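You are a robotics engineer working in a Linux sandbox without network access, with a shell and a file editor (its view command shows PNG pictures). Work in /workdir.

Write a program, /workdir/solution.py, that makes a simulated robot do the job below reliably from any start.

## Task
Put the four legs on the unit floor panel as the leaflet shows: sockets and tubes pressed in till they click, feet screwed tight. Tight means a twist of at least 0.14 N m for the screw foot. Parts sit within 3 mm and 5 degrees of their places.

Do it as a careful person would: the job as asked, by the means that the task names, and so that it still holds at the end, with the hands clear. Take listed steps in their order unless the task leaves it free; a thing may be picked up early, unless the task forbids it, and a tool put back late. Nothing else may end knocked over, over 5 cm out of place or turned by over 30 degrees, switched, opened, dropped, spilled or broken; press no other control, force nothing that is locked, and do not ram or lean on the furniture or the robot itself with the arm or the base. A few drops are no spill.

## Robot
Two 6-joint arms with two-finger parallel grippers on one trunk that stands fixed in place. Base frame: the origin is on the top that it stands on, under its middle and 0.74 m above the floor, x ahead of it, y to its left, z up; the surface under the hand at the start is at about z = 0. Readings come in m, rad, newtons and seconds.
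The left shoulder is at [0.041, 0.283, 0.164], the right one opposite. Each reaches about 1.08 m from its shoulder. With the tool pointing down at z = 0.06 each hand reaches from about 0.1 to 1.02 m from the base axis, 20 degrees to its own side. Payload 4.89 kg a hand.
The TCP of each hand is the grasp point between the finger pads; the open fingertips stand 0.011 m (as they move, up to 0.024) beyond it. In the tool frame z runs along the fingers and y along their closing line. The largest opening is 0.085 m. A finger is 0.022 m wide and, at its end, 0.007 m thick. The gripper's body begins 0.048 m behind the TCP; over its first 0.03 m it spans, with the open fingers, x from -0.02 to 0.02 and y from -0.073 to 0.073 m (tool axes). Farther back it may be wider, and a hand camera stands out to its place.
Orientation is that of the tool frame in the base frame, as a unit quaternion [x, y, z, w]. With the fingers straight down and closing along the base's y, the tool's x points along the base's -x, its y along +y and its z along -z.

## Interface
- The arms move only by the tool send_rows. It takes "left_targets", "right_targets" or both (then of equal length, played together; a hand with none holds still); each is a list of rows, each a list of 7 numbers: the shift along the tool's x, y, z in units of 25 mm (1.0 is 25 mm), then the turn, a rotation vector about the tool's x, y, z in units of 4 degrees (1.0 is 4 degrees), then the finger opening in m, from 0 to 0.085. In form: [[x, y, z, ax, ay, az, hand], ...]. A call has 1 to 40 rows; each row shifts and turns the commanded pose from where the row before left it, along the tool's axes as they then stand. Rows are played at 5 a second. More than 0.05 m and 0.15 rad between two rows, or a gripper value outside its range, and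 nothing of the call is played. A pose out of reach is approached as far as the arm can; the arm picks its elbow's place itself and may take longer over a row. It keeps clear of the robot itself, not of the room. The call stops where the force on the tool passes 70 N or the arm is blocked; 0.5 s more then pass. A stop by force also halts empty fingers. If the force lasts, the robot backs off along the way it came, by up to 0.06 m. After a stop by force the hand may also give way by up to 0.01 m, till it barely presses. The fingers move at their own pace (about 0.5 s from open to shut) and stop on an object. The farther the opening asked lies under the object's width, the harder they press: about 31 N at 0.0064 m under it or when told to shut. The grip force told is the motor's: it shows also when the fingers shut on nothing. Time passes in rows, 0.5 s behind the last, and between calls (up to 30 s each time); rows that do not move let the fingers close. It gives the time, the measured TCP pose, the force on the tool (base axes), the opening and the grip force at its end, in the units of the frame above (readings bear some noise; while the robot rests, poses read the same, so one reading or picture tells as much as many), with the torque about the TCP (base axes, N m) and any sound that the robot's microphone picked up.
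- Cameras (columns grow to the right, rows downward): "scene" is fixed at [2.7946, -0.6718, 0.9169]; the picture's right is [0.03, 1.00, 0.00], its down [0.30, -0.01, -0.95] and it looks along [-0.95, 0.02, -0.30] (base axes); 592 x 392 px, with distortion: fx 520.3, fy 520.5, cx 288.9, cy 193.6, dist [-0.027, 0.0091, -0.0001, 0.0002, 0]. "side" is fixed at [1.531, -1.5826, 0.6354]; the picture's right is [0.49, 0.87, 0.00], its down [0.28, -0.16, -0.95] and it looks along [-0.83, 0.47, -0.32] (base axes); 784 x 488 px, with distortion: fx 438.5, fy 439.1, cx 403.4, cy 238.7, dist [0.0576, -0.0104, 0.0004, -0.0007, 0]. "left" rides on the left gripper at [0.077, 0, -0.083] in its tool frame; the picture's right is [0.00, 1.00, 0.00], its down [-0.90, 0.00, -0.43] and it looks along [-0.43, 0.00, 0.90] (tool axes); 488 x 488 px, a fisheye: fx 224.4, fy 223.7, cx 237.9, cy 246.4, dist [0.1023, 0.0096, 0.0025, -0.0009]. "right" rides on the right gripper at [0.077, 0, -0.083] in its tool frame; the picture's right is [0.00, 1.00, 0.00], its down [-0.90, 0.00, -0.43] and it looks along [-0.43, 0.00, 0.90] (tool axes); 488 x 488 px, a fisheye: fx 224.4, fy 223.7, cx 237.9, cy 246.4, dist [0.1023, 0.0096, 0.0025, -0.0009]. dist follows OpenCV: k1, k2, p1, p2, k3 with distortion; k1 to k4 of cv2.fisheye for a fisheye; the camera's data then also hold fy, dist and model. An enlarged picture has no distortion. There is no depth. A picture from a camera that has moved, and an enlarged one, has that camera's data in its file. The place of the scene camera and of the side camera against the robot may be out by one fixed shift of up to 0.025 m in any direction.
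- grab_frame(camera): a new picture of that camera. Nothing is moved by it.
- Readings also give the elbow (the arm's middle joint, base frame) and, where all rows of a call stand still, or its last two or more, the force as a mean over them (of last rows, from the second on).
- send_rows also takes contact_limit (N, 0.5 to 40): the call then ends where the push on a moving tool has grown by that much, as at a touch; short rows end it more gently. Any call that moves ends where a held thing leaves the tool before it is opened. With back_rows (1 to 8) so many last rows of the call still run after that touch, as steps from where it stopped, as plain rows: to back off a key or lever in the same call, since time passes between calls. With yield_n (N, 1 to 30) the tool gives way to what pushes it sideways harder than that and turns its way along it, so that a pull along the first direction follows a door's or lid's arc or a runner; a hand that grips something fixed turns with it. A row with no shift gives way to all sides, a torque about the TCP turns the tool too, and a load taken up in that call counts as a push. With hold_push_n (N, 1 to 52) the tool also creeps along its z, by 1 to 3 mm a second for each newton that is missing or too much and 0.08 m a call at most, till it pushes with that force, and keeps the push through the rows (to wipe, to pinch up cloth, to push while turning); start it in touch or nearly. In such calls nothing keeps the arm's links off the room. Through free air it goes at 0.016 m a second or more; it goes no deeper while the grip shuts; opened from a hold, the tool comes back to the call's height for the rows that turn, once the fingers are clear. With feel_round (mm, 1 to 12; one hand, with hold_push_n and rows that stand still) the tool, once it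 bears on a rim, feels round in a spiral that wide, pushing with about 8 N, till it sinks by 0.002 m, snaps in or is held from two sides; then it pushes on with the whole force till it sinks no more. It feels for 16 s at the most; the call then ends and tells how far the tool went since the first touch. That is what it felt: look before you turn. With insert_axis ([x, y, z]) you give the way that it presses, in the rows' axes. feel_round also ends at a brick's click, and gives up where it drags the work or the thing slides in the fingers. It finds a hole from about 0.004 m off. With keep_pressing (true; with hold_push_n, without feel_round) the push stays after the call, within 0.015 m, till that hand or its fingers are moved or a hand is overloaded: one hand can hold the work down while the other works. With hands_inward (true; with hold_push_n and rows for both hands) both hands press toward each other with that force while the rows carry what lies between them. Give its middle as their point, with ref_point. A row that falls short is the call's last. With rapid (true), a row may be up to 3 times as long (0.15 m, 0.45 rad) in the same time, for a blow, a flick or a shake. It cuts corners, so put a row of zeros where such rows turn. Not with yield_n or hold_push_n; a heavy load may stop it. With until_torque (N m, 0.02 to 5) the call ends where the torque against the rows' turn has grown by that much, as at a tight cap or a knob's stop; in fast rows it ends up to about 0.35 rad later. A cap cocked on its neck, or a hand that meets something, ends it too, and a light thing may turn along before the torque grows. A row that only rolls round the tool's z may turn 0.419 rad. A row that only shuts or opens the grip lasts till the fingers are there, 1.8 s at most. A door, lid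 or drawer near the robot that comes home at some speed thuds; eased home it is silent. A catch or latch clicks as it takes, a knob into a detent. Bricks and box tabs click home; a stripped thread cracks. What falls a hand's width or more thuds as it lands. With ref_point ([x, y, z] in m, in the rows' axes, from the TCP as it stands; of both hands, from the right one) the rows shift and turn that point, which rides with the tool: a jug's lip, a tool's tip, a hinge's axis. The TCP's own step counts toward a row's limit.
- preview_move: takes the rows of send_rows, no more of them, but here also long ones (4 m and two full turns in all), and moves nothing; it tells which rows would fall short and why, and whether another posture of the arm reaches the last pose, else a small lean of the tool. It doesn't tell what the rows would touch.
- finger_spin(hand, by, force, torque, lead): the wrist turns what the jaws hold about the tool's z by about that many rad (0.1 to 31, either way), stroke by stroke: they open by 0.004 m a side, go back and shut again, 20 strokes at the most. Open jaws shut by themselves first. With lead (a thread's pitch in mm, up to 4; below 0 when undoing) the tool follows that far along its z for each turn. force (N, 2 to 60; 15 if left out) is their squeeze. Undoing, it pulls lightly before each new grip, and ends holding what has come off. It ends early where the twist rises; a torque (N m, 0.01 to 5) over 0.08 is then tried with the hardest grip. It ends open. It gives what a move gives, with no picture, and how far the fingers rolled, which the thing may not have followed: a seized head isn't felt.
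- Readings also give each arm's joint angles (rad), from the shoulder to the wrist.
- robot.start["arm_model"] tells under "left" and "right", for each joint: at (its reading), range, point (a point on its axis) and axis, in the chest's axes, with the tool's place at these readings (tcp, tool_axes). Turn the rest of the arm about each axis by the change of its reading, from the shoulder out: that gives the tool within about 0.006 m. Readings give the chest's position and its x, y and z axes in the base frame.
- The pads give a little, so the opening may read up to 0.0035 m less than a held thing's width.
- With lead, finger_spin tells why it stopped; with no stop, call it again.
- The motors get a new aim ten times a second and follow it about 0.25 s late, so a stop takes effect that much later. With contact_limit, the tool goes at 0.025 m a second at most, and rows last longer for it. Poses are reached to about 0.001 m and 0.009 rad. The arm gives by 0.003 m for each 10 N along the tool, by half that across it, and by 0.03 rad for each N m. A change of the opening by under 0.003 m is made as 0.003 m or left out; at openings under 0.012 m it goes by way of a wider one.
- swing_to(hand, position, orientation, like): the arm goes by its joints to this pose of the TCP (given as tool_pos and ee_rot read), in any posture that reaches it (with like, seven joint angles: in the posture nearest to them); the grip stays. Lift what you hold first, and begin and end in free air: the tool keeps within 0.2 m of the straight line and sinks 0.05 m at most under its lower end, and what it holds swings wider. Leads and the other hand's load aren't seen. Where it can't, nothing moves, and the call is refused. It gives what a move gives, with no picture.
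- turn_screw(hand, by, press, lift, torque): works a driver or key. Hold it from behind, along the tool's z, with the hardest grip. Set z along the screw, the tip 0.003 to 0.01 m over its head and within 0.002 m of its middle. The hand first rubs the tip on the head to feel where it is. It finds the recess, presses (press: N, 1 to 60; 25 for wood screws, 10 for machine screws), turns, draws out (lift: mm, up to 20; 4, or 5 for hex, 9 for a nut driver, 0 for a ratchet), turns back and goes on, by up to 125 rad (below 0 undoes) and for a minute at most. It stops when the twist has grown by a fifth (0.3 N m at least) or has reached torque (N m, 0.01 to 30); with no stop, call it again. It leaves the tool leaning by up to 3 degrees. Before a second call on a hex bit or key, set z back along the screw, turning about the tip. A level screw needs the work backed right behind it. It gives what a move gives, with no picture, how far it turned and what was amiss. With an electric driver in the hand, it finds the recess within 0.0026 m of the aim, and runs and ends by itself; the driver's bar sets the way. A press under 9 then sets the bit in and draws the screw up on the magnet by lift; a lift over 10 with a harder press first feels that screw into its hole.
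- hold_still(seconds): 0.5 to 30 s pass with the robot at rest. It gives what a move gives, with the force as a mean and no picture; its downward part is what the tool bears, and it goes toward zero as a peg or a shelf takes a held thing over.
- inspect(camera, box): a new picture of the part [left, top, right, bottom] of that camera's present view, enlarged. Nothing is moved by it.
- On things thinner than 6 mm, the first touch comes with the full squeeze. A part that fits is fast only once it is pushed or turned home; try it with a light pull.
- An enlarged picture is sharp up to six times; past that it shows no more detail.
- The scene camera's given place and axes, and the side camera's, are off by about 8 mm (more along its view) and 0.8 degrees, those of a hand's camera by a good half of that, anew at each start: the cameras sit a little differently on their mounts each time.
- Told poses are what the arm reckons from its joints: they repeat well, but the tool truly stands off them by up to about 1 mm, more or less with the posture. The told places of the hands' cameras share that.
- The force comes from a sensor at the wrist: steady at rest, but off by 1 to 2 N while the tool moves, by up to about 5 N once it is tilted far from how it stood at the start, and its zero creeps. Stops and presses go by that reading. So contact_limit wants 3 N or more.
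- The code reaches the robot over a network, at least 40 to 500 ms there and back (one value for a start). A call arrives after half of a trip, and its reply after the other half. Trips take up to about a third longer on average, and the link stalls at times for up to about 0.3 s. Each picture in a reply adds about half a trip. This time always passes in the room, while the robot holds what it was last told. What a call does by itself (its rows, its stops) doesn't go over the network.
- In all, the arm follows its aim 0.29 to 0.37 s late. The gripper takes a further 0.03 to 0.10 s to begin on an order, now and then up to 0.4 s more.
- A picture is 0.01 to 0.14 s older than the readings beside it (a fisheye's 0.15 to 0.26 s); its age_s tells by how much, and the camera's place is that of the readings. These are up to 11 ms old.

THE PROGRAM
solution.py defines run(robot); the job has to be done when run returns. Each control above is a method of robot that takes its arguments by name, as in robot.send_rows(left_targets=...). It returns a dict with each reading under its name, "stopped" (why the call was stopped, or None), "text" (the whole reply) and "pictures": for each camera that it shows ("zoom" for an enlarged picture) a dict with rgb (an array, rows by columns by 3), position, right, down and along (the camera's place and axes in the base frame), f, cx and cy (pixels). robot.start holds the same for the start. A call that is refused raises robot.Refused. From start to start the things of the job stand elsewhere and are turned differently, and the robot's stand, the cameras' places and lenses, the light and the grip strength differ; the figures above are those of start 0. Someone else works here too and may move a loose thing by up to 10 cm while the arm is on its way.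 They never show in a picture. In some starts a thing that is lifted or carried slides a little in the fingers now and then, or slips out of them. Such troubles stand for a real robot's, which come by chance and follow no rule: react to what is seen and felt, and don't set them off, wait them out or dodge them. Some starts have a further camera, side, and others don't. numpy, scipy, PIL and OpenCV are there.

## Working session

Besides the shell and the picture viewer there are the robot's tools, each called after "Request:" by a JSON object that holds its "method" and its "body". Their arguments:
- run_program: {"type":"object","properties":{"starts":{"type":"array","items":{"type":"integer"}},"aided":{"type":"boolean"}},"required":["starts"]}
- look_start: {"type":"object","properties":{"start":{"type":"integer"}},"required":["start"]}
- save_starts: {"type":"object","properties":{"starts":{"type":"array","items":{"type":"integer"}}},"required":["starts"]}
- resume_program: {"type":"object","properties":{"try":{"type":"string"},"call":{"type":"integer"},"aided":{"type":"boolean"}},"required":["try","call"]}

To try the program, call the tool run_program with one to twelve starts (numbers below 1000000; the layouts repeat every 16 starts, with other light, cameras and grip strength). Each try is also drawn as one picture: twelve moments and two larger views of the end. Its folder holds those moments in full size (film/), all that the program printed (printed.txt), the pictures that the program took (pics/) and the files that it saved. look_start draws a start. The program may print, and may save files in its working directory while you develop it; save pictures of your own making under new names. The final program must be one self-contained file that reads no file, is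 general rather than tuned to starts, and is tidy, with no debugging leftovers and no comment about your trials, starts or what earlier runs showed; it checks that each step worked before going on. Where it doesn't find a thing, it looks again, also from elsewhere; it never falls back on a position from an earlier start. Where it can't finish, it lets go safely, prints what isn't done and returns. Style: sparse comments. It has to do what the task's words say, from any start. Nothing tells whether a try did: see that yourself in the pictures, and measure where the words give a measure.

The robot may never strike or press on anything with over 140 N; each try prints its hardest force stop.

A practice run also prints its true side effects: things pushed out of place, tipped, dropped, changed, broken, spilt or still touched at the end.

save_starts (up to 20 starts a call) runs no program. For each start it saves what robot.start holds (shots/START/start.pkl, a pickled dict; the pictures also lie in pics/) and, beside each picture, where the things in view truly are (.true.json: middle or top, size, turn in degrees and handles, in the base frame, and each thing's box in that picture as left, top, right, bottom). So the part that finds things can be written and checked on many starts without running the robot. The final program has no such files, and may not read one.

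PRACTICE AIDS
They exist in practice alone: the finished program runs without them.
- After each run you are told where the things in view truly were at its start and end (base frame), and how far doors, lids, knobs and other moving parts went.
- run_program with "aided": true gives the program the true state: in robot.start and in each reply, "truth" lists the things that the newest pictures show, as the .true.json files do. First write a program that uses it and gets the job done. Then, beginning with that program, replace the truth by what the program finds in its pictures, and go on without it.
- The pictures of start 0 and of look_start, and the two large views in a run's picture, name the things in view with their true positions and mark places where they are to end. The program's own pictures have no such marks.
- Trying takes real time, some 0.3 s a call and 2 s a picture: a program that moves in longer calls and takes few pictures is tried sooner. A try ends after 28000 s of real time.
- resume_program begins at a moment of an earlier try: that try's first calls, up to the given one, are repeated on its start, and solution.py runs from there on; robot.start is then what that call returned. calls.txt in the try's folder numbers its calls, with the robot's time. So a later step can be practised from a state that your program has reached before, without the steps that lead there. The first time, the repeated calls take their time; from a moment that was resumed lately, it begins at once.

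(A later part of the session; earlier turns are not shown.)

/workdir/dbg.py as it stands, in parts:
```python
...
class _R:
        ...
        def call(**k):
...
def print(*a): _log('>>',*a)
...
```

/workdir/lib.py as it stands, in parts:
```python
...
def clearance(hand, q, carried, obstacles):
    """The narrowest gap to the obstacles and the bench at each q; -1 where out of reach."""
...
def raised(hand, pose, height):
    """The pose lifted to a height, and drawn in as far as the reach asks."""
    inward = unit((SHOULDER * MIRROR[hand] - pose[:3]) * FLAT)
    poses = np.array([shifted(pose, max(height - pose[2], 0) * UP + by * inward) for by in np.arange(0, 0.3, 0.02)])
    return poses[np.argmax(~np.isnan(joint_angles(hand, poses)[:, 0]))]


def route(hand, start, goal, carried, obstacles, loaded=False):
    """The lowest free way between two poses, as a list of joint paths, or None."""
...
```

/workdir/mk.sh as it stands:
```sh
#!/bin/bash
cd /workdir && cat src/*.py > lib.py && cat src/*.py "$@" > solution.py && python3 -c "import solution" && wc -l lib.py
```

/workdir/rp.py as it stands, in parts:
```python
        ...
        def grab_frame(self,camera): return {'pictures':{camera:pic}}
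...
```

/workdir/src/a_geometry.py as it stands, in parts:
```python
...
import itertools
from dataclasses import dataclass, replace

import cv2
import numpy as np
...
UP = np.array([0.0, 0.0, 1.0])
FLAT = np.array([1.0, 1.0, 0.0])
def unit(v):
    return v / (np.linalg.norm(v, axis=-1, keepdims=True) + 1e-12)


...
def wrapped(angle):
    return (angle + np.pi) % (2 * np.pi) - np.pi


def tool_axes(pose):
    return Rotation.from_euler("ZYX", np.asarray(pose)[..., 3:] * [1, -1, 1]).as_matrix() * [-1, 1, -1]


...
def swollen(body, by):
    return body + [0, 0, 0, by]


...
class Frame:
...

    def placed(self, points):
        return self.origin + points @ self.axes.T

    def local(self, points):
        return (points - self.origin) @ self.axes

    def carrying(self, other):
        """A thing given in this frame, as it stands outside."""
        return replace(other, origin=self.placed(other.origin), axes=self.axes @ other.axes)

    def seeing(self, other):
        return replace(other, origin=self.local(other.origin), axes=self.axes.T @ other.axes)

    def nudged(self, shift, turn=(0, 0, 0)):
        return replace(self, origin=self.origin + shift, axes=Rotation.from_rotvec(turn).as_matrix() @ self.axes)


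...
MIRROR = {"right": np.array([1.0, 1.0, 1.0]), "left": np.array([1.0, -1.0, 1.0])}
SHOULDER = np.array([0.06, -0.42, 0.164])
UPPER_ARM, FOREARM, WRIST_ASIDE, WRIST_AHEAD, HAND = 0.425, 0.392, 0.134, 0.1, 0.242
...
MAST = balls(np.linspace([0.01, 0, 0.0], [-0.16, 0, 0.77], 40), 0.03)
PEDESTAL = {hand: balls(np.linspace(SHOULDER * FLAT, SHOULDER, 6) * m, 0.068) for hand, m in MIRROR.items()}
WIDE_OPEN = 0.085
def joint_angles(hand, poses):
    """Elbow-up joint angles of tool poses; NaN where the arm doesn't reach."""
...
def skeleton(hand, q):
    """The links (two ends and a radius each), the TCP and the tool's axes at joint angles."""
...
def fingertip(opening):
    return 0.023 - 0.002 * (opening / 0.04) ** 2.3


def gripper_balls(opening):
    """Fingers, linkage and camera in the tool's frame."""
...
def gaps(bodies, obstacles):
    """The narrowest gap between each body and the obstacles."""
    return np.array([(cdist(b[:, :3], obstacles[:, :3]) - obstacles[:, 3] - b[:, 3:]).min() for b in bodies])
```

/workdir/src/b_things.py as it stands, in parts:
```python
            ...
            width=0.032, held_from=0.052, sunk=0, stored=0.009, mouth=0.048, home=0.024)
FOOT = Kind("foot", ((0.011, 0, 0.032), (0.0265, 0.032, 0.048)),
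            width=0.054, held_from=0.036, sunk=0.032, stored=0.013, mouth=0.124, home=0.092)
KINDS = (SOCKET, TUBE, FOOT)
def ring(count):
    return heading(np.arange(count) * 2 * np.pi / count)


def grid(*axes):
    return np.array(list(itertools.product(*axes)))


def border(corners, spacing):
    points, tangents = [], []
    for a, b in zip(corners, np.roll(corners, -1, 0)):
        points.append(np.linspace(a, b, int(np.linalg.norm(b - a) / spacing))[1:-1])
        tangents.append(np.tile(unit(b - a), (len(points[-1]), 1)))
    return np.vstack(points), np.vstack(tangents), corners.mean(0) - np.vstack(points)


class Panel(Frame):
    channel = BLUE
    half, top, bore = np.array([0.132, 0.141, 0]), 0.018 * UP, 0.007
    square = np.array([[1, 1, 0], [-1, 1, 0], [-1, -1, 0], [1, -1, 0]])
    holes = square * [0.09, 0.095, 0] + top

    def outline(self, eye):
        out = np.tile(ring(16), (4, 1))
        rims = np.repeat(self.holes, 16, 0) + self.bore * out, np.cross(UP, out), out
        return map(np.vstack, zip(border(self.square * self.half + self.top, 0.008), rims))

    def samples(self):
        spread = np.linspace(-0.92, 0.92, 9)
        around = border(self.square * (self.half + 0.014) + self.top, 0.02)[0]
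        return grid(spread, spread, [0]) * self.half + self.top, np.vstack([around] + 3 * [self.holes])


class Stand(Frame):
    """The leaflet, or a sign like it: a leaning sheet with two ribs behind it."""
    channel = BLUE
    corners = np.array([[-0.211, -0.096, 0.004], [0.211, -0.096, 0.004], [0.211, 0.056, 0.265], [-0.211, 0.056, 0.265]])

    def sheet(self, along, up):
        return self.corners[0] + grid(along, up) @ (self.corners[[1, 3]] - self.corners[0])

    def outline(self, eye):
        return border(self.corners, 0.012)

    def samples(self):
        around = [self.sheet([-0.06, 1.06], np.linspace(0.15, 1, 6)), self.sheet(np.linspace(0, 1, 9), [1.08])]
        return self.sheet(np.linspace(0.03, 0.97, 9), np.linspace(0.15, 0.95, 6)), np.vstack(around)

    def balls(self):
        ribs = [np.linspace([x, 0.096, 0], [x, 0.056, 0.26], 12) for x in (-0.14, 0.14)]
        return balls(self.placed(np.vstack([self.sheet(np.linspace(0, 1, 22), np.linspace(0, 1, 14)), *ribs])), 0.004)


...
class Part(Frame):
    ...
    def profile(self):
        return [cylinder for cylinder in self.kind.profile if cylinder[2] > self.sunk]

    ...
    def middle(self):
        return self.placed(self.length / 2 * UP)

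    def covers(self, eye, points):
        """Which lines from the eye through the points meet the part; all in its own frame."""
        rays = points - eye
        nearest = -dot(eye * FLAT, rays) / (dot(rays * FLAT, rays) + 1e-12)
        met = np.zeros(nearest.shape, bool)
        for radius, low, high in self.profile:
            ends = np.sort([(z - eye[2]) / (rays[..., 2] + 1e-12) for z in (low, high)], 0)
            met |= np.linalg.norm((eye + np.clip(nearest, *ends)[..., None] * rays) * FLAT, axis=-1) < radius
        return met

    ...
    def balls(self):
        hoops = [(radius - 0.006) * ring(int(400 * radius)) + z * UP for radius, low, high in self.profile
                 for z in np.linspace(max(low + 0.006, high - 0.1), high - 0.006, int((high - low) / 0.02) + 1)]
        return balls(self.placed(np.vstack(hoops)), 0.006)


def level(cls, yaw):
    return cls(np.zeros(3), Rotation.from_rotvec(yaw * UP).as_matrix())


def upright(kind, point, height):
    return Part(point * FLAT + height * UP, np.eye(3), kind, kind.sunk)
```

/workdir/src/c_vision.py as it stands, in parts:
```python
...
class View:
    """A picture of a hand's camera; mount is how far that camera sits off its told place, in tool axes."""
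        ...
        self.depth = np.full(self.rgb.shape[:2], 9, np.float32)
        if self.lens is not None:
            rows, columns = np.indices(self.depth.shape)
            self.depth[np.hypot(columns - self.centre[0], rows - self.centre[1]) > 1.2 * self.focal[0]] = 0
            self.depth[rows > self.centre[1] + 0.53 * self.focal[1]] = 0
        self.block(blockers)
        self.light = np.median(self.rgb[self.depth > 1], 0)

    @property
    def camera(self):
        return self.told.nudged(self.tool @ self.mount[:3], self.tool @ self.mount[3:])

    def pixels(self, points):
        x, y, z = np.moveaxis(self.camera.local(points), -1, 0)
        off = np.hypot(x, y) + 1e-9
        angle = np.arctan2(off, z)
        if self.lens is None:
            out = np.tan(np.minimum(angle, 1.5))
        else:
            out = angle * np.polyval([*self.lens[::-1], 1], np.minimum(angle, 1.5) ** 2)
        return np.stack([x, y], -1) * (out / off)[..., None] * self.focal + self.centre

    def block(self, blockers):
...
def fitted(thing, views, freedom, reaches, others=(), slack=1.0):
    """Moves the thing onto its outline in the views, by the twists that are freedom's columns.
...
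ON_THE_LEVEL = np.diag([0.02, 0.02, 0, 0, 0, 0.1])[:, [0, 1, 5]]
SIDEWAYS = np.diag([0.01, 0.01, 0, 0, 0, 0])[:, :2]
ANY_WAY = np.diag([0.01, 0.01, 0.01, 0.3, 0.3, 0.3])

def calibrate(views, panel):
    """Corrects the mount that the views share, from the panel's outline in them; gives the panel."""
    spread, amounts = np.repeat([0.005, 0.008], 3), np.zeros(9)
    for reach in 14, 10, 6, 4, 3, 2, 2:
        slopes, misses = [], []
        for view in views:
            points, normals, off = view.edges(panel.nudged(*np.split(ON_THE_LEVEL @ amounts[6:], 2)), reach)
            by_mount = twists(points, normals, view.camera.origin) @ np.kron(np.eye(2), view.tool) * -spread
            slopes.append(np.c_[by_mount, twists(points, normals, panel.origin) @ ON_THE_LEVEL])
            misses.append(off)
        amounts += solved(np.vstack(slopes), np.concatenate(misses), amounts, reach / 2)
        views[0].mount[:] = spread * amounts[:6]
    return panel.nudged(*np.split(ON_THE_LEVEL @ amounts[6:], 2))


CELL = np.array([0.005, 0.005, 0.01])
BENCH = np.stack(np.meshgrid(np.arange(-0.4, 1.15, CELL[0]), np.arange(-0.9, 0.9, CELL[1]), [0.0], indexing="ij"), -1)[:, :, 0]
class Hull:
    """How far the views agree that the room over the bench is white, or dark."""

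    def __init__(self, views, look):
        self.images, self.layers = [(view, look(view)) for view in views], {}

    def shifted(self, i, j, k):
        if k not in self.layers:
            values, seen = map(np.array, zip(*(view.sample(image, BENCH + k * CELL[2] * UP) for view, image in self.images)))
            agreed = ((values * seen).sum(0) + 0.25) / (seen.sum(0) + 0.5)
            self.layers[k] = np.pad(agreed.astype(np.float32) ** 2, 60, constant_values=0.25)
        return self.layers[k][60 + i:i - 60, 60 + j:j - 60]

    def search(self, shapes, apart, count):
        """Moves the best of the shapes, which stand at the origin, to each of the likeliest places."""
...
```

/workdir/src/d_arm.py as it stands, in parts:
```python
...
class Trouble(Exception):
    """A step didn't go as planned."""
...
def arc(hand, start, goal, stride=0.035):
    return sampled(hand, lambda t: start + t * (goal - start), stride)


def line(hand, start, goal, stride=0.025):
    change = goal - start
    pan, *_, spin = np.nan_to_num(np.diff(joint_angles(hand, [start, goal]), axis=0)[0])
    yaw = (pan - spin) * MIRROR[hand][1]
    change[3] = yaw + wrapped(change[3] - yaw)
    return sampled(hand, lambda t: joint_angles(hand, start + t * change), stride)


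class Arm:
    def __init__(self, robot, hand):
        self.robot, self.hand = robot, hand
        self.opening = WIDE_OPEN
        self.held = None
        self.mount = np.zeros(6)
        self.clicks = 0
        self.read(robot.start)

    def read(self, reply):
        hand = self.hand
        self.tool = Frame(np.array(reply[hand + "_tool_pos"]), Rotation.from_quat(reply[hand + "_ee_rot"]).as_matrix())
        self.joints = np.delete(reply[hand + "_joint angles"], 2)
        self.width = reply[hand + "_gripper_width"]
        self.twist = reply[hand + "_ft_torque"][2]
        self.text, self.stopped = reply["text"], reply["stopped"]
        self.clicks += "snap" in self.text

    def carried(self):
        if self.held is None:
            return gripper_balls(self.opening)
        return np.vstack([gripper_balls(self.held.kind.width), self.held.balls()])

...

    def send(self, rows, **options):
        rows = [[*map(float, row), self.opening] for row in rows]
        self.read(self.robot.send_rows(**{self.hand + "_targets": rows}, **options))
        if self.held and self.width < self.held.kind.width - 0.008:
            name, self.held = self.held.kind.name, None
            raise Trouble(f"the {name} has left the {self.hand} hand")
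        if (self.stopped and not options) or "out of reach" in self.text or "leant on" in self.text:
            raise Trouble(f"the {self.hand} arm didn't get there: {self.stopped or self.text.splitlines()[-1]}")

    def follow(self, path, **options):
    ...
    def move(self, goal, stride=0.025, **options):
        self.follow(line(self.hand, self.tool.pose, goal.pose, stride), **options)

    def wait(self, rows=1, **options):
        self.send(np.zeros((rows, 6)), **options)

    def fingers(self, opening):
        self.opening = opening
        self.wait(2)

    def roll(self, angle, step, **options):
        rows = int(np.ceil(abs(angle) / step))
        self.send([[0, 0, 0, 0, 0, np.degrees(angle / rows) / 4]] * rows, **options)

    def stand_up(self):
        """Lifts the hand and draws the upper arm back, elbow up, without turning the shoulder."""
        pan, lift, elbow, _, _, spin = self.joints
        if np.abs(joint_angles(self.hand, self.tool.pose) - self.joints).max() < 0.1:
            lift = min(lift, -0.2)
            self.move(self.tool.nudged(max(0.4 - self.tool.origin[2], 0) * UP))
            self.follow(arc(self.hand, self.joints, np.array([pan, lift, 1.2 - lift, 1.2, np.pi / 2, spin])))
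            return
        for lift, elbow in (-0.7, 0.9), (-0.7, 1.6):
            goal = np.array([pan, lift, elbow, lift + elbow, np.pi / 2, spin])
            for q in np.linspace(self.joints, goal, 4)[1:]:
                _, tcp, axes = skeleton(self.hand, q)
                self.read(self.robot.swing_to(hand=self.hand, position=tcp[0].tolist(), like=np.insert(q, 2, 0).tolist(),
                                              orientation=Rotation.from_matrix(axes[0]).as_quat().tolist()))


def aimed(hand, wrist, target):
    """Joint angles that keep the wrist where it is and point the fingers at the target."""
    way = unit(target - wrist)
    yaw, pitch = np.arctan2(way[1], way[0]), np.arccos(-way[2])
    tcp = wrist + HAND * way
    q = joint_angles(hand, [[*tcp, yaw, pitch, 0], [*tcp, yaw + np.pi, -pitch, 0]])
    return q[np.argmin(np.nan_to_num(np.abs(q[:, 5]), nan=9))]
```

View /workdir/v/m1.jpg

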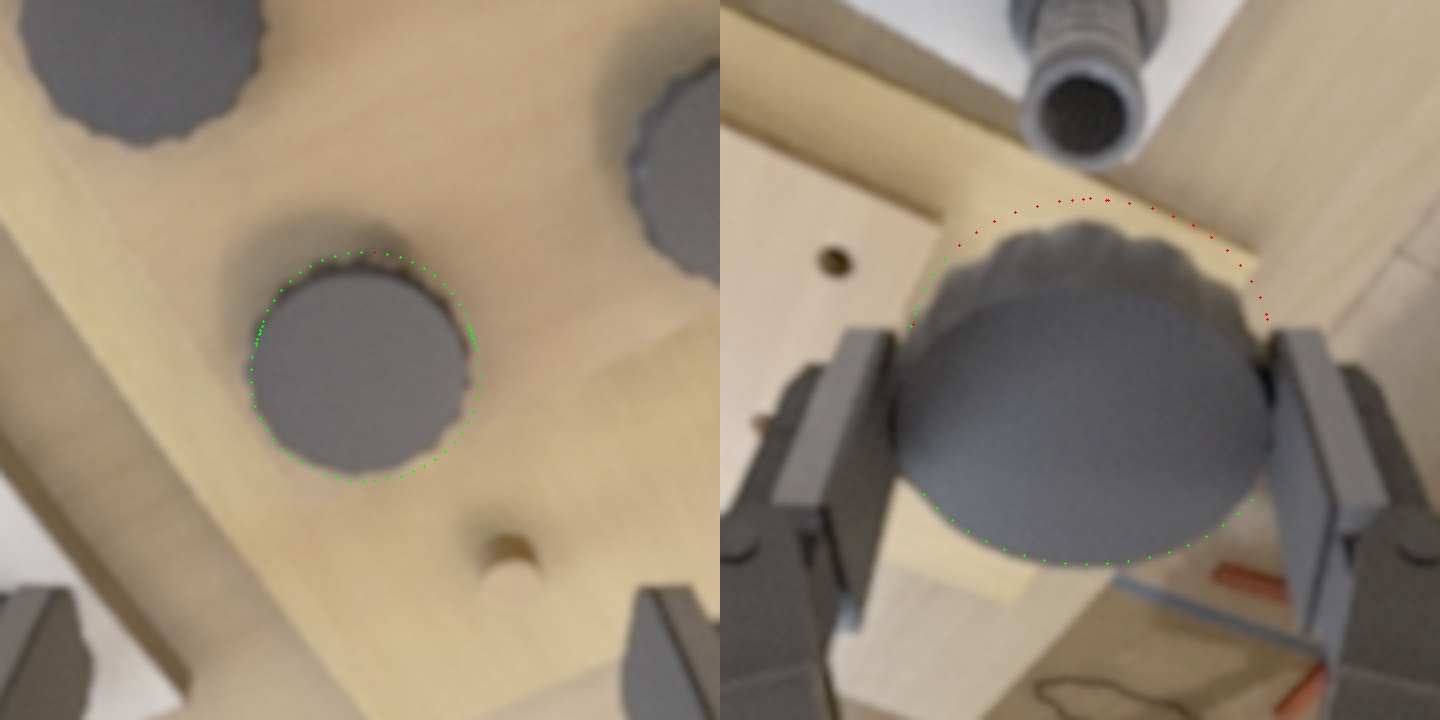

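```bash
cd /workdir; python3 - <<'E'
import re
def sub(f,a,b,n=1):
    s=open(f).read(); assert s.count(a)>=1,(f,a); open(f,'w').write(s.replace(a,b) if n==0 else s.replace(a,b,n))
# ---- things
sub('src/b_things.py','''    def sheet(self, along, up):
        return self.corners[0] + grid(along, up) @ (self.corners[[1, 3]] - self.corners[0])
''','''    sides = corners[[1, 3]] - corners[0]
    normal = unit(np.cross(*sides))

    def sheet(self, along, up):
        return self.corners[0] + grid(along, up) @ self.sides

    def covers(self, eye, points):
        """Which of the points the sheet hides from the eye; all in its own frame."""
        eye, points = ((p - self.corners[0]) @ np.linalg.inv([*self.sides, self.normal]) for p in (eye, points))
        share = eye[2] / (eye[2] - points[..., 2] + 1e-12)
        crossing = eye[:2] + share[..., None] * (points - eye)[..., :2]
        return (share > 0) & (share < 1) & np.all(np.abs(crossing - 0.5) < 0.55, -1)
''')
sub('src/b_things.py','''[-0.211, 0.056, 0.265]])

    sides''','''[-0.211, 0.056, 0.265]])
    sides''')
sub('src/b_things.py','''    def covers(self, eye, points):
        """Which lines from''','''    @property
    def bottom(self):
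        up = self.axes[2]
        return self.origin[2] + min(z * up[2] - radius * np.hypot(*up[:2]) for radius, *ends in self.profile for z in ends)

    def covers(self, eye, points):
        """Which lines from''')
sub('src/b_things.py','''kind, kind.sunk)
''','''kind, kind.sunk)


def resting(kind, tilts, floors):
    """Ways in which a fallen part may stand or lie, round the origin."""
    parts = [Part(np.zeros(3), Rotation.from_rotvec(np.radians(tilt) * way).as_matrix(), kind, fallen=True)
             for tilt in tilts for way in ring(12 if tilt % 180 else 1)]
    return [part.nudged((floor - part.bottom) * UP - part.middle * FLAT) for part in parts for floor in floors]
''')
sub('src/b_things.py','(0.0265, 0.032, 0.048)','(0.0255, 0.034, 0.048)')
sub('src/b_things.py','(0.011, 0, 0.032)','(0.011, 0, 0.034)')
sub('src/b_things.py','sunk=0.032, stored=0.013','sunk=0.034, stored=0.013')
# ---- vision
sub('src/c_vision.py','def calibrate(views, panel):','def calibrate(views, panel, others):')
sub('src/c_vision.py','amounts[6:], 2)), reach)','amounts[6:], 2)), reach, others)')
sub('src/c_vision.py','''    def __init__(self, views, look):
        self.images, self.layers = [(view, look(view)) for view in views], {}
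''','''    def __init__(self, views, look, screens=()):
        self.images, self.screens, self.layers = [(view, look(view)) for view in views], screens, {}

    def sample(self, view, image, points):
        values, seen = view.sample(image, points)
        for screen in self.screens:
            seen &= ~screen.covers(screen.local(view.camera.origin), screen.local(points))
        return values, seen
''')
sub('src/c_vision.py','zip(*(view.sample(image, BENCH + k * CELL[2] * UP) for view, image in self.images))','zip(*(self.sample(*pair, BENCH + k * CELL[2] * UP) for pair in self.images))')
# ---- arm
sub('src/d_arm.py','''        self.clicks = 0
        self.read(robot.start)''','''        self.clicks = 0
        self.read(robot.start)
        self.parked = self.balls()''')
sub('src/d_arm.py','''gripper_balls(self.held.kind.width), self.held''','''gripper_balls(self.width), self.held''')
sub('src/d_arm.py','''        self.read(self.robot.send_rows(**{self.hand + "_targets": rows}, **options))
''','''        self.call(self.robot.send_rows, **{self.hand + "_targets": rows}, **options)
''')
sub('src/d_arm.py','''    def send(self, rows''','''    def call(self, control, **arguments):
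        try:
            self.read(control(**arguments))
        except self.robot.Refused as reason:
            raise Trouble(f"the {self.hand} arm refuses: {reason}") from None

    def send(self, rows''')
sub('src/d_arm.py','''                self.read(self.robot.swing_to(hand=self.hand, position=tcp[0].tolist(), like=np.insert(q, 2, 0).tolist(),
                                              orientation=Rotation.from_matrix(axes[0]).as_quat().tolist()))''','''                self.call(self.robot.swing_to, hand=self.hand, like=np.insert(q, 2, 0).tolist(),
                          position=tcp[0].tolist(), orientation=Rotation.from_matrix(axes[0]).as_quat().tolist())''')
E
cat > src/f_bench.py <<'E'


# ---------------------------------------------------------------- knowing where things are

PARKS = np.array([[0.33, -0.68, 0.45], [0.22, -0.24, 0.55]])
FIRST_SIGHTS = np.array([[0.15, -0.3, 0], [0.15, 0.15, 0], [0.6, 0.15, 0], [0.65, -0.35, 0]])
ALL_ROUND = (-2.4, -0.8, 0.8, 2.4)
SEEN = 0.62   # so much of a thing's outline has to show


class Bench:
    """The arms, and what their cameras have shown."""

    def __init__(self, robot):
        self.robot = robot
        self.arms = [Arm(robot, hand) for hand in ("left", "right")]
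        self.panel, self.stands, self.loose = None, [], []
        self.legs = [[], [], [], []]

    def other(self, arm):
        return self.arms[arm is self.arms[0]]

    def hole(self, index):
        return self.panel.placed(Panel.holes[index])

    def open_holes(self, kind):
        return [n for n, leg in enumerate(self.legs) if kind not in leg]

    def fitted_parts(self, panel):
        return [upright(kind, panel.placed(hole), kind.home) for hole, leg in zip(Panel.holes, self.legs) for kind in leg]

    def parts(self):
        return self.loose + (self.fitted_parts(self.panel) if self.panel else [])

    def in_hand(self):
        return [arm.tool.carrying(arm.held) for arm in self.arms if arm.held]

    def missing(self, kind):
        return 4 - sum(part.kind is kind for part in self.parts() + self.in_hand())

    def obstacles(self, arm, but=()):
        things = [thing.balls() for thing in self.stands + self.parts() if thing not in but]
        return np.vstack([MAST, PEDESTAL[self.other(arm).hand], *things])

    def travel(self, arm, goal):
        """Takes a free way to the goal; tells whether there is one."""
        obstacles = np.vstack([self.obstacles(arm), self.other(arm).balls()])
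        if clearance(arm.hand, joint_angles(arm.hand, goal.pose), arm.carried(), obstacles)[0] < 0.004:
            return False
        legs = route(arm.hand, arm.tool.pose, goal.pose, arm.carried(), obstacles, loaded=bool(arm.held))
        for leg in legs or []:
            arm.follow(leg)
        return legs is not None

    def park(self, arm):
        for place in PARKS * MIRROR[arm.hand]:
            if np.linalg.norm(arm.tool.origin - place) < 0.01 or self.travel(arm, Frame(place, tool_axes(np.zeros(6)))):
                arm.parked = arm.balls()
                return

    def look(self, arm):
        arm.wait()
        picture = self.robot.grab_frame(camera=arm.hand)["pictures"][arm.hand]
        blockers = [MAST, *PEDESTAL.values(), swollen(arm.balls(), 0.002), self.other(arm).balls()]
        return View(picture, arm.tool.axes, arm.mount, np.vstack(blockers))

    def look_round(self, arm, point, height, spins=ALL_ROUND):
        """Views from above the point, or as near as the arm gets, with the wrist at each of the spins."""
        self.park(self.other(arm))
        inward = unit((SHOULDER * MIRROR[arm.hand] - point) * FLAT)
        obstacles = np.vstack([self.obstacles(arm), self.other(arm).balls()])
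        for back, up in sorted(grid([0, 0.05, 0.1, 0.2], [0, 0.05, 0.11, 0.17, 0.23]), key=sum):
            q = joint_angles(arm.hand, np.r_[point * FLAT + back * inward + (height + up) * UP, 0, 0, 0])
            stops = [np.r_[q[0, :5], spin] for spin in spins]
            if clearance(arm.hand, np.linspace(stops[0], stops[-1], 12), arm.carried(), obstacles).min() < 0.012:
                continue
            _, tcp, axes = skeleton(arm.hand, stops[0])
            if self.travel(arm, Frame(tcp[0], axes[0])):
                views = [self.look(arm)]
                for stop in stops[1:]:
                    arm.follow(arc(arm.hand, arm.joints, stop))
                    views.append(self.look(arm))
                return views
        return []

    def first_look(self, arm):
        """Views all over the bench, by the wrist alone, since nothing is known yet to steer round."""
        home, wrist, views = arm.joints, arm.tool.placed(-HAND * UP), []
        for target in FIRST_SIGHTS * MIRROR[arm.hand]:
            q = aimed(arm.hand, wrist, target)
            if not np.isnan(q).any():
                arm.follow(arc(arm.hand, arm.joints, q))
                views.append(self.look(arm))
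        arm.follow(arc(arm.hand, arm.joints, home))
        return views

    def find_stands(self, views):
        self.stands = []
        shapes = [level(Stand, yaw) for yaw in np.radians(np.arange(0, 360, 3))]
        for guess in Hull(views, View.whiteness).search(shapes, 0.1, 14):
            stand, share = fitted(guess, views, ON_THE_LEVEL, (10, 6, 4), slack=3)
            if share > SEEN and all(np.linalg.norm(stand.origin - known.origin) > 0.15 for known in self.stands):
                self.stands.append(stand)

    def follow_stands(self, views):
        """Corrects the places of the stands that show, and looks near by for one that has been moved."""
        for n, stand in enumerate(self.stands):
            seen, share = fitted(stand, views, ON_THE_LEVEL / 3, (6, 4, 3), slack=2)
            if share < 0.45:
                shapes = [level(Stand, stand.yaw + turn) for turn in np.radians(np.arange(-30, 31, 3))]
                for guess in Hull(views, View.whiteness).search(shapes, 0.05, 14):
                    if np.linalg.norm(guess.origin - stand.origin) < 0.25 and not share > SEEN:
                        seen, share = fitted(guess, views, ON_THE_LEVEL, (10, 6, 4, 3), slack=2)
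            if share > SEEN:
                self.stands[n] = seen

    def find_panel(self, views, slack=1.5):
        """Looks for the panel where it was, then everywhere; tells whether it has been seen."""
        def guesses():
            if self.panel:
                yield self.panel
            yaw = self.panel.yaw if self.panel else 0
            shapes = [level(Panel, yaw + turn) for turn in np.radians(np.arange(-90, 90, 3))]
            yield from Hull(views, View.whiteness, self.stands).search(shapes, 0.03, 3)

        for guess in guesses():
            others = self.fitted_parts(guess) + self.loose + self.in_hand() + self.stands
            panel, share = fitted(guess, views, ON_THE_LEVEL, (10, 6, 4, 3, 2), others, slack)
            if share > SEEN:
                self.panel = panel
                return True
        return False

    def refit(self, part, views, reaches=(6, 4, 3, 2), freedom=None):
        near = [other for other in self.parts() if other is not part and np.linalg.norm(other.middle - part.middle) < 0.3]
        if freedom is None:
            freedom = ANY_WAY if part.fallen else SIDEWAYS
        return fitted(part, views, freedom, reaches, near + self.stands)

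    def find_parts(self, views, fallen):
        """Forgets the loose parts that are seen to be gone, and looks for all that are missing."""
        self.loose = [part for part in self.loose if not self.refit(part, views, (3, 2))[1] < 0.5]
        hull = Hull(views, View.darkness, self.stands)
        for anyhow in (False, True)[:1 + fallen]:
            finds = []
            for kind in filter(self.missing, KINDS):
                guesses = hull.search([upright(kind, np.zeros(3), kind.stored)], 0.025, 24)
                if anyhow:
                    guesses = [*hull.search(resting(kind, [0, 28, 62, 90, 106, 180], [0, 0.018, 0.04]), 0.025, 24),
                               *(replace(upright(kind, self.hole(n), kind.home + 0.008), fallen=True) for n in self.open_holes(kind))]
                finds += [self.refit(guess, views) for guess in guesses if self.is_free(guess)]
            for part, _ in sorted((find for find in finds if find[1] > 0.66), key=lambda find: -find[1]):
                if self.missing(part.kind) and self.is_free(part):
                    self.loose.append(part)

    def is_free(self, part):
        """Whether a part could be there: before the robot, and not inside something else."""
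        bulk = np.vstack([MAST, *PEDESTAL.values(), *(stand.balls() for stand in self.stands)])
        apart = all(np.linalg.norm(part.middle - other.middle) > 0.03 for other in self.parts())
        return part.middle[0] > 0.1 and apart and gaps([balls(part.middle, 0.01)], bulk)[0] > 0

    def survey(self, places):
        """Looks round the places in turn, till the panel and every part are accounted for."""
        views, seen = [], False
        along, across = self.panel.axes.T[:2]
        around = [self.panel.origin + step for step in (0 * along, 0.35 * along, -0.35 * along, 0.25 * across, -0.25 * across)]
        for place in [*places, *around]:
            for arm in sorted(self.arms, key=lambda arm: np.linalg.norm(arm.tool.origin - place) - bool(arm.held)):
                fresh = self.look_round(arm, place, 0.24)
                if fresh:
                    views += fresh
                    self.follow_stands(fresh)
                    seen = self.find_panel(views) or seen
                    self.find_parts(views, fallen=True)
                    break
            if seen and not any(map(self.missing, KINDS)):
                return

    def calibrate(self, arm, far_views):
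        """Learns how the arm's camera sits, from views round the panel, and gives those."""
        views = self.look_round(arm, self.panel.origin, 0.19)
        views += self.look_round(arm, self.panel.origin, 0.32, (1.6, 0, -1.6))
        arm.mount[:] = 0
        if views and self.find_panel(views[-3:], slack=6):
            self.panel = calibrate(views + far_views, self.panel, self.stands)
            if min(fitted(self.panel, [view], ON_THE_LEVEL / 50, [3], self.stands, slack=2)[1] for view in views) > 0.75:
                return views
        raise Trouble(f"the {arm.hand} camera gets no good view of the panel")

    def explore(self):
        for arm in self.arms:
            arm.stand_up()
        left, right = map(self.first_look, self.arms)
        self.find_stands(left + right)
        if not self.find_panel(left + right, slack=4):
            raise Trouble("the panel is nowhere to be seen")
        views = left + right + self.calibrate(self.arms[1], right) + self.calibrate(self.arms[0], left)
        self.follow_stands(views)
        self.find_parts(views, fallen=False)
        for arm in self.arms:
            self.park(arm)
E
cat > src/g_plan.py <<'E'


# ---------------------------------------------------------------- choosing hand and grip

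SPINS = np.radians(np.arange(0, 360, 15))
LEANS = np.radians([0, 15, 25, 35, 45, 60])
TURNING_LEANS = np.radians([70, -70, 90, -90, 135, -135])
ROOM = 0.022        # the fingers open so much wider than a part
STAND_OFF = 0.07    # a part is aimed from so far above its hole
LOOK_FROM = 0.1     # and looked at from so far before it is taken
CARRY = 0.07        # the height of its lowest point on the way
TCP = Frame(np.zeros(3), np.eye(3))


def grip(kind, lean):
    """The tool in a part's frame."""
    axes = tool_axes([0, 0, 0, 0, lean, 0])
    corner = 0.008 * abs(np.cos(lean)) + 0.011 * abs(np.sin(lean))
    pad = kind.held_from + corner if abs(lean) < 2 else kind.profile[-1][2] - corner - 0.003
    return Frame(pad * UP - (fingertip(kind.width) - 0.008) * axes[:, 2], axes)


def stand_grips():
    """The tool in a stand's frame, pinching the sheet at an upper corner."""
    along, up = unit(Stand.sides)
    for corner, slant, flip in itertools.product(Stand.corners[2:], np.radians([20, 30, 40, 50, 65]), (1, -1)):
        outward = np.sign(corner[0]) * along
        y, z = flip * Stand.normal, -np.cos(slant) * up - np.sin(slant) * outward
        yield Frame(corner - 0.02 * (up + outward) - 0.012 * z, np.stack([np.cross(y, z), y, z], 1))


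def spun(part, angle):
    return part.nudged(0, angle * part.axes[:, 2])


def backed(tool, by):
    return tool.nudged(-by * tool.axes[:, 2])


def lift(part):
    return max(CARRY - part.bottom, 0.035) * UP


def effort(arm, choices, width, obstacles):
    """For each choice (a list of tool frames) a cost for how tight and tilted it is, and the wrist's spin."""
    q = joint_angles(arm.hand, [tool.pose for choice in choices for tool in choice])
    tilt = np.arccos(np.clip([-choice[0].axes[2, 2] for choice in choices], -1, 1))
    q[np.repeat(tilt > 1.25, len(choices[0]))] = np.nan
    room = clearance(arm.hand, q, gripper_balls(width + ROOM), obstacles).reshape(len(choices), -1).min(1)
    spin = np.nan_to_num(q[::len(choices[0]), 5])
    return np.where(room > 0.008, 30 * np.maximum(0.025 - room, 0) + 0.05 * spin**2 + 2 * tilt**2, np.inf), spin


@dataclass
class Plan:
    part: Part
    cost: float = np.inf
    arm: Arm = None
    spin: float = 0.0
    lean: float = 0.0
    hole: int = 0

    @property
    def tool(self):
        return spun(self.part, self.spin).carrying(grip(self.part.kind, self.lean))


class Planner(Bench):
    def __init__(self, robot):
        super().__init__(robot)
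        self.working = self.arms[0]
        self.failed_grips = []

    def surroundings(self, arm, but=()):
        return np.vstack([self.obstacles(arm, but), self.other(arm).parked])

    def ground(self, part):
        """What a part lies on, set a little low, since the fingertips may come close to it."""
        span = np.arange(-0.06, 0.061, 0.01)
        points = part.middle * FLAT + grid(span, span, [0])
        on_panel = np.all(np.abs(self.panel.local(points)) <= Panel.half + UP, 1)
        return balls(points + (np.maximum(part.bottom, Panel.top[2] * on_panel)[:, None] - 0.018) * UP, 0.01)

    def taking(self, arm, part, lean, instead_of=None):
        tools = [spun(part, spin).carrying(grip(part.kind, lean)) for spin in SPINS]
        choices = [[tool, backed(tool, 0.04), backed(tool, LOOK_FROM), tool.nudged(lift(part))] for tool in tools]
        obstacles = np.vstack([self.surroundings(arm, but=[part, instead_of])] + [self.ground(part)] * part.fallen)
        costs, spins = effort(arm, choices, part.kind.width, obstacles)
        for failed in self.failed_grips:
            if np.linalg.norm(failed.origin - part.middle) < 0.07:
                costs += [np.exp(-10 * (3 - np.abs(np.diag(failed.axes.T @ tool.axes)).sum())) for tool in tools]
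        return costs, spins

    def putting(self, arm, kind, hole, held_by, but=()):
        tools = [spun(upright(kind, self.hole(hole), kind.home), spin).carrying(held_by) for spin in SPINS]
        choices = [[tool, backed(tool, STAND_OFF), tool.nudged((kind.mouth - kind.home + STAND_OFF) * UP)] for tool in tools]
        return effort(arm, choices, kind.width, self.surroundings(arm, but))

    def plans(self, kind):
        """One plan for each loose part of a kind, each to a hole of its own, with as little lean as will do."""
        parts, holes = [part for part in self.loose if part.kind is kind], self.open_holes(kind)
        fallen = [part for part in parts if part.fallen]
        best = {(part, hole): Plan(part) for part in parts for hole in holes}
        for size in LEANS:
            for arm, lean in itertools.product(self.arms, {-size, size}):
                puts = {hole: self.putting(arm, kind, hole, grip(kind, lean), but=fallen) for hole in holes}
                extra = 0.3 * (lean > 0) + 0.3 * (arm is not self.working)
                for part in parts:
                    take, take_spin = self.taking(arm, part, lean)
                    for hole, (put, put_spin) in puts.items():
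                        costs = take + (put + 0.05 * np.abs(take_spin[:, None] - put_spin)).min(1) + extra
                        costs += 2 * np.sum((part.middle - self.hole(hole))[:2] ** 2)
                        if costs.min() < best[part, hole].cost:
                            best[part, hole] = Plan(part, costs.min(), arm, SPINS[costs.argmin()], lean, hole)
            matches = ([best[pair] for pair in zip(parts, order)] for order in itertools.permutations(holes, len(parts)))
            plans = min(matches, key=lambda plans: sum(min(plan.cost, 100) for plan in plans))
            if all(plan.arm for plan in plans) and not fallen:
                break
        return plans

    def turning(self, part):
        """How to take a part that lies badly, and how to lay it down so that it can be fitted from there."""
        def cheapest(arm, place, lean):
            costs = self.taking(arm, place, lean, instead_of=part)[0]
            return Plan(place, costs.min(), arm, SPINS[costs.argmin()], lean)

        spots = part.middle * FLAT + part.bottom * UP, self.panel.placed(Panel.top)
        others = np.vstack([MAST, *(thing.balls() for thing in self.stands + self.parts() if thing is not part)])
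        takes = [cheapest(arm, part, lean) for arm in self.arms for lean in TURNING_LEANS]
        options = [(np.inf, None, None)]
        for laid in (way.nudged(spot) for spot in spots for way in resting(part.kind, [90], [0])):
            if gaps([laid.balls()], others)[0] > 0.01:
                later = min(cheapest(arm, laid, lean).cost for arm in self.arms for lean in np.radians([45, -45]))
                lays = [(take, cheapest(take.arm, laid, take.lean)) for take in takes if take.cost + later < np.inf]
                options += [(take.cost + lay.cost + later, take, lay) for take, lay in lays]
        return min(options, key=lambda option: option[0])[1:]

    def sliding(self, stand, goal):
        """The arm and the grip with most room to slide a stand to the goal, or None."""
        def room(arm, held_by):
            rooms = []
            for share in np.linspace(0, 1, 5):
                now = stand.nudged(share * (goal.origin - stand.origin), share * wrapped(goal.yaw - stand.yaw) * UP)
                tool, sheet = now.carrying(held_by), now.balls()
                obstacles = [self.surroundings(arm, but=[stand]), sheet[np.linalg.norm(sheet[:, :3] - tool.origin, axis=1) > 0.07]]
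                q = joint_angles(arm.hand, [tool.pose, backed(tool, STAND_OFF).pose])
                rooms.append(clearance(arm.hand, q, gripper_balls(2 * ROOM), np.vstack(obstacles)).min())
            return min(rooms)

        best = max(itertools.product(self.arms, stand_grips()), key=lambda choice: room(*choice))
        return best if room(*best) > 0.008 else None

    def making_room(self):
        """Which stand to slide where, along its sheet, so that every part is within reach; or None."""
        footprints = [balls(part.middle * FLAT, 0.06) for part in self.loose] + [balls(self.panel.placed(Panel.edge), 0)]
        for by, (n, stand) in itertools.product([0.09, -0.09, 0.18, -0.18, 0.24, -0.24], enumerate(self.stands[:])):
            goal = stand.nudged(stand.axes @ [by, 0.1 * abs(by), 0])
            fixed = np.vstack([MAST, *PEDESTAL.values(), *footprints, *(other.balls() for other in self.stands if other is not stand)])
            if gaps([goal.balls()], fixed)[0] > 0.005 and self.sliding(stand, goal):
                self.stands[n] = goal
                enough = all(plan.arm for kind in KINDS for plan in self.plans(kind))
                self.stands[n] = stand
                if enough:
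                    return n, goal
        return None
E
cat > src/h_job.py <<'E'


# ---------------------------------------------------------------- the job

TIGHT = 0.2      # N m; the task asks for 0.14
PATIENCE = 6     # setbacks in a row


class Job(Planner):
    def __init__(self, robot):
        super().__init__(robot)
        self.explored = False
        self.doubts = []      # places to look at before going on
        self.focus = None     # where the work in hand is
        self.plan = None      # how the part in hand was taken
        self.tight = set()
        self.displaced = {}   # where the stands belong that have been slid aside

    def use(self, arm, focus):
        self.park(self.other(arm))
        self.working, self.focus = arm, focus

    def go(self, arm, goal):
        if not self.travel(arm, goal):
            raise Trouble(f"no free way for the {arm.hand} arm")

    def reach(self, arm, goal, what):
        arm.move(goal, stride=0.005, contact_limit=6)
        if arm.stopped:
            raise Trouble(f"the fingers met something on their way to the {what}")

    def let_go(self, arm):
        arm.held = None
        arm.fingers(min(arm.width + ROOM, WIDE_OPEN))
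        arm.move(backed(arm.tool, STAND_OFF))

    def pick(self, plan):
        arm, part, kind = plan.arm, plan.part, plan.part.kind
        self.use(arm, part.middle)
        arm.opening = kind.width + ROOM
        for _ in range(3):
            self.go(arm, backed(plan.tool, LOOK_FROM))
            seen, share = self.refit(part, [self.look(arm)], (10, 7, 5, 3, 2), SIDEWAYS)
            if not share > 0.55:
                self.loose.remove(part)
                raise Trouble(f"the {kind.name} isn't where it was")
            moved, part.origin = np.linalg.norm(seen.origin - part.origin), seen.origin
            if moved < 0.005:
                break
        self.failed_grips.append(plan.tool)
        arm.move(backed(plan.tool, LOOK_FROM - 0.02))
        self.reach(arm, plan.tool, kind.name)
        arm.fingers(0)
        self.loose.remove(part)
        if arm.width < kind.width - 0.005 or (arm.width > kind.width + 0.005 and plan.lean not in TURNING_LEANS):
            raise Trouble(f"the fingers didn't close on the {kind.name}")
        self.failed_grips.pop()
        self.plan, arm.held = plan, arm.tool.seeing(replace(part, sunk=0))
        arm.held.origin[1] = 0
        arm.move(arm.tool.nudged(lift(part)), stride=0.012)

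    def lay(self, plan):
        """Sets the part in hand down where the plan would take it from."""
        self.focus = plan.part.middle
        self.go(plan.arm, plan.tool.nudged(lift(plan.part)))
        plan.arm.move(plan.tool.nudged(-0.008 * UP), stride=0.003, contact_limit=4)
        self.let_go(plan.arm)
        self.doubts = [self.focus]

    def hover(self, arm, place):
        """Goes to place(), which rides with the panel, and looks whether the panel is still there."""
        for _ in range(3):
            goal = place()
            self.go(arm, goal)
            view = self.look(arm)
            if not self.find_panel([view]):
                break
            if np.linalg.norm(place().origin - goal.origin) < 0.008:
                return view
        raise Trouble("the panel isn't where it was")

    def check_hold(self, arm, view, thoroughly):
        """Corrects how the part sits in the fingers, where it has slid."""
        part, (x, y, z) = arm.tool.carrying(arm.held), arm.tool.axes.T
        freedom = [np.r_[0.01 * part.axes[:, 2], 0, 0, 0]]
        if thoroughly:
            freedom = [np.r_[0.01 * x, 0, 0, 0], np.r_[0.01 * z, 0, 0, 0], np.r_[0, 0, 0, 0.1 * y]]
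        seen, share = fitted(part, [view], np.transpose(freedom), (14, 10, 6, 4, 3), self.parts(), slack=2)
        if share > SEEN and np.linalg.norm(seen.origin - part.origin) > 0.0015:
            arm.held = arm.tool.seeing(seen)

    def insert(self, arm):
        kind = arm.held.kind
        for hole in sorted(self.open_holes(kind), key=lambda n: n != self.plan.hole):
            costs, spins = self.putting(arm, kind, hole, arm.held.seeing(TCP))
            if costs.min() < np.inf:
                break
        else:
            self.lay(self.plan)
            raise Trouble(f"no hole is within reach of the {arm.hand} hand")
        spin = SPINS[np.argmin(costs + 0.05 * np.abs(spins - arm.joints[5]))]
        self.focus = self.hole(hole)

        def at(height):
            return spun(upright(kind, self.hole(hole), height), spin).carrying(arm.held.seeing(TCP))

        def entered():
            return arm.tool.placed(arm.held.origin)[2] < kind.mouth - (0.012 if kind is FOOT else 0.005)

        for attempt in range(3):
            self.check_hold(arm, self.hover(arm, lambda: at(kind.mouth + STAND_OFF)), thoroughly=attempt > 0)
            clicks, down = arm.clicks, (-UP @ arm.tool.axes).tolist()
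            arm.move(at(kind.mouth + 0.03))
            arm.move(at(kind.mouth + 0.012), stride=0.01)
            arm.move(at(kind.home - 0.003), stride=0.002, contact_limit=5)
            if not entered():
                arm.wait(5, hold_push_n=8, feel_round=4, insert_axis=down)
            for push in (24, 32) * (kind is not FOOT):
                if entered() and arm.clicks == clicks:
                    arm.wait(8, hold_push_n=push, insert_axis=down)
            if entered() and (kind is FOOT or arm.clicks > clicks or self.resists_a_pull(arm)):
                self.legs[hole].append(kind)
                return self.let_go(arm)
            arm.move(at(kind.mouth + 0.03), stride=0.01)
        self.lay(self.plan)
        raise Trouble(f"the {kind.name} doesn't go in")

    def resists_a_pull(self, arm):
        for _ in range(12):
            arm.move(arm.tool.nudged(0.002 * UP))
            if arm.pull > 5:
                return True
        return False

    def screw(self, hole):
        """Turns a foot down stroke by stroke, till its twist says that it is tight."""
        choices = [(arm, *self.putting(arm, FOOT, hole, grip(FOOT, 0))) for arm in self.arms]
        arm, costs, spins = max(choices, key=lambda c: np.isfinite(c[1]).mean() + 0.01 * (c[0] is self.working))
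        if np.isfinite(costs).mean() < 0.7:
            raise Trouble("no hand can turn the foot")
        self.use(arm, self.hole(hole))
        sense = MIRROR[arm.hand][1]
        spin = SPINS[np.argmin(np.where(np.isfinite(costs), spins * sense, 9))]

        def at(height):
            return spun(upright(FOOT, self.hole(hole), height), spin).carrying(grip(FOOT, 0))

        arm.opening = FOOT.width + ROOM
        self.hover(arm, lambda: at(FOOT.home + STAND_OFF))
        arm.move(at(FOOT.home + 0.04))
        self.reach(arm, at(FOOT.home + 0.004), "foot")
        for _ in range(8):
            if self.stroke(arm, sense):
                break
            arm.fingers(FOOT.width + 0.012)
            arm.roll(-2.8 - arm.joints[5] * sense, 0.35)
        else:
            raise Trouble("the foot doesn't come tight")
        self.let_go(arm)
        if abs(self.feel_height(arm) - upright(FOOT, UP, FOOT.home).length - FOOT.home) > 0.004:
            raise Trouble("the foot is stiff, but not down")
        self.tight.add(hole)

    def stroke(self, arm, sense):
        """Grips the foot and turns it as far as the wrist goes; tells whether it has come tight."""
        zero = arm.steady_twist()
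        arm.fingers(0)
        if abs(arm.width - FOOT.width) > 0.005:
            raise Trouble("the fingers didn't close on the foot")
        arm.roll(min(2.2 - arm.joints[5] * sense, 5.2), 0.135, hold_push_n=4, until_torque=0.08)
        stiff = bool(arm.stopped)
        for step in range(24):
            twist = arm.steady_twist() - zero
            if twist > TIGHT:
                return True
            if (twist < 0.05 and not (stiff and step < 8)) or arm.joints[5] * sense > 2.88:
                break
            arm.roll(0.04, 0.04)
        return False

    def feel_height(self, arm):
        """Touches what is under the hand with the shut fingertips, and gives its height."""
        above = arm.tool
        arm.fingers(0.02)
        arm.move(above.nudged(-STAND_OFF * UP), stride=0.003, contact_limit=4)
        height = arm.tool.origin[2] - fingertip(arm.width)
        arm.move(above)
        return height

    def slide(self, n, goal):
        """Slides a stand to the goal by a corner of its sheet."""
        choice = self.sliding(self.stands[n], goal)
        if not choice:
            raise Trouble("no hand can slide the leaflet")
        arm, held_by = choice
        self.use(arm, self.stands[n].origin)
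        arm.opening = 2 * ROOM
        self.go(arm, backed(self.stands[n].carrying(held_by), STAND_OFF))
        self.follow_stands([self.look(arm)])
        self.go(arm, backed(self.stands[n].carrying(held_by), STAND_OFF))
        self.reach(arm, self.stands[n].carrying(held_by), "leaflet")
        arm.fingers(0)
        arm.move(goal.carrying(held_by), stride=0.005, contact_limit=15)
        moved = arm.tool.carrying(held_by.seeing(TCP))
        self.stands[n] = level(Stand, moved.yaw).nudged(moved.origin * FLAT)
        arm.fingers(2 * ROOM)
        arm.move(backed(arm.tool, STAND_OFF))
        self.follow_stands(self.look_round(arm, self.panel.origin, 0.32))
        if np.linalg.norm(self.stands[n].origin - goal.origin) > 0.025:
            raise Trouble("the leaflet didn't slide to its place")

    def fit(self, kind):
        """Fits one more part, or does what that needs first."""
        if self.working.held:
            return self.insert(self.working)
        plans = self.plans(kind)
        blocked = [plan.part for plan in plans if not plan.arm]
        for part in blocked:
            take, lay = self.turning(part) if part.fallen else (None, None)
            if take:
                self.pick(take)
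                return self.lay(lay)
        room = blocked and self.making_room()
        if room:
            self.displaced.setdefault(room[0], self.stands[room[0]])
            return self.slide(*room)
        if len(blocked) == len(plans):
            raise Trouble(f"no {kind.name} is within reach")
        self.pick(min((plan for plan in plans if plan.arm), key=lambda plan: (not plan.part.fallen, plan.cost)))
        self.insert(self.working)

    def put_stands_back(self):
        for n, home in list(self.displaced.items()):
            self.slide(n, home)
            del self.displaced[n]

    def back_off(self, arm):
        if not arm.held:
            arm.fingers(min(arm.width + ROOM, WIDE_OPEN))
        if arm.tool.origin[2] < 0.22:
            pose = raised(arm.hand, arm.tool.pose, arm.tool.origin[2] + 0.05)
            arm.follow(line(arm.hand, arm.tool.pose, pose, 0.005), contact_limit=10)

    def step(self):
        slack = [n for n, leg in enumerate(self.legs) if FOOT in leg and n not in self.tight]
        if not self.explored:
            self.explore()
            self.explored = True
        elif self.doubts:
            self.back_off(self.working)
            self.survey(self.doubts)
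            self.doubts = []
        elif slack:
            self.screw(slack[0])
        elif len(self.tight) < 4:
            self.fit(KINDS[min(map(len, self.legs))])
        else:
            self.put_stands_back()

    def progress(self):
        return sum(map(len, self.legs)) + len(self.tight)

    def undone(self):
        counts = [(f"{kind.name}s to put on", len(self.open_holes(kind))) for kind in KINDS]
        counts += [("feet to screw tight", 4 - len(self.tight)), ("leaflets to slide back", len(self.displaced))]
        return [f"{what}: {count}" for what, count in counts if count]

    def work(self):
        setbacks = 0
        for _ in range(150):
            before = self.progress()
            try:
                self.step()
            except Trouble as trouble:
                print(trouble)
                setbacks += 1
                if self.explored:
                    self.doubts = [self.working.tool.origin if self.focus is None else self.focus]
            if self.progress() > before:
                setbacks = 0
            if setbacks > PATIENCE or not self.undone():
                return

    def leave(self):
        """Lets go of everything and takes the hands out of the way."""
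        chores = [lambda: self.back_off(self.working), self.put_stands_back, *(partial(self.park, arm) for arm in self.arms)]
        if self.working.held:
            chores.insert(0, partial(self.lay, self.plan))
        for chore in chores:
            try:
                chore()
            except Trouble as trouble:
                print(trouble)


def run(robot):
    job = Job(robot)
    job.work()
    job.leave()
    print("not done: " + "; ".join(job.undone()) if job.undone() else "done")
E
python3 - <<'E'
def sub(f,a,b):
    s=open(f).read(); assert s.count(a)>=1,(f,a); open(f,'w').write(s.replace(a,b,1))
sub('/workdir/src/a_geometry.py','from dataclasses import dataclass, replace\n','from dataclasses import dataclass, replace\nfrom functools import partial\n')
sub('/workdir/src/a_geometry.py','''    def placed(self, points):''','''    @property
    def yaw(self):
        return np.arctan2(self.axes[1, 0], self.axes[0, 0])

    def placed(self, points):''')
sub('/workdir/src/b_things.py','''    holes = square * [0.09, 0.095, 0] + top
''','''    holes = square * [0.09, 0.095, 0] + top
    edge = border(square * half + top, 0.008)[0]
''')
sub('/workdir/src/d_arm.py','''        self.twist = reply''','''        self.pull = -reply[hand + "_force"][2]
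        self.twist = reply''')
sub('/workdir/src/d_arm.py','''    def roll(self''','''    def steady_twist(self):
        readings = []
        for _ in range(2):
            self.wait()
            readings.append(self.twist)
        return np.mean(readings)

    def roll(self''')
E
./mk.sh
```

```text
1361 lib.py
```

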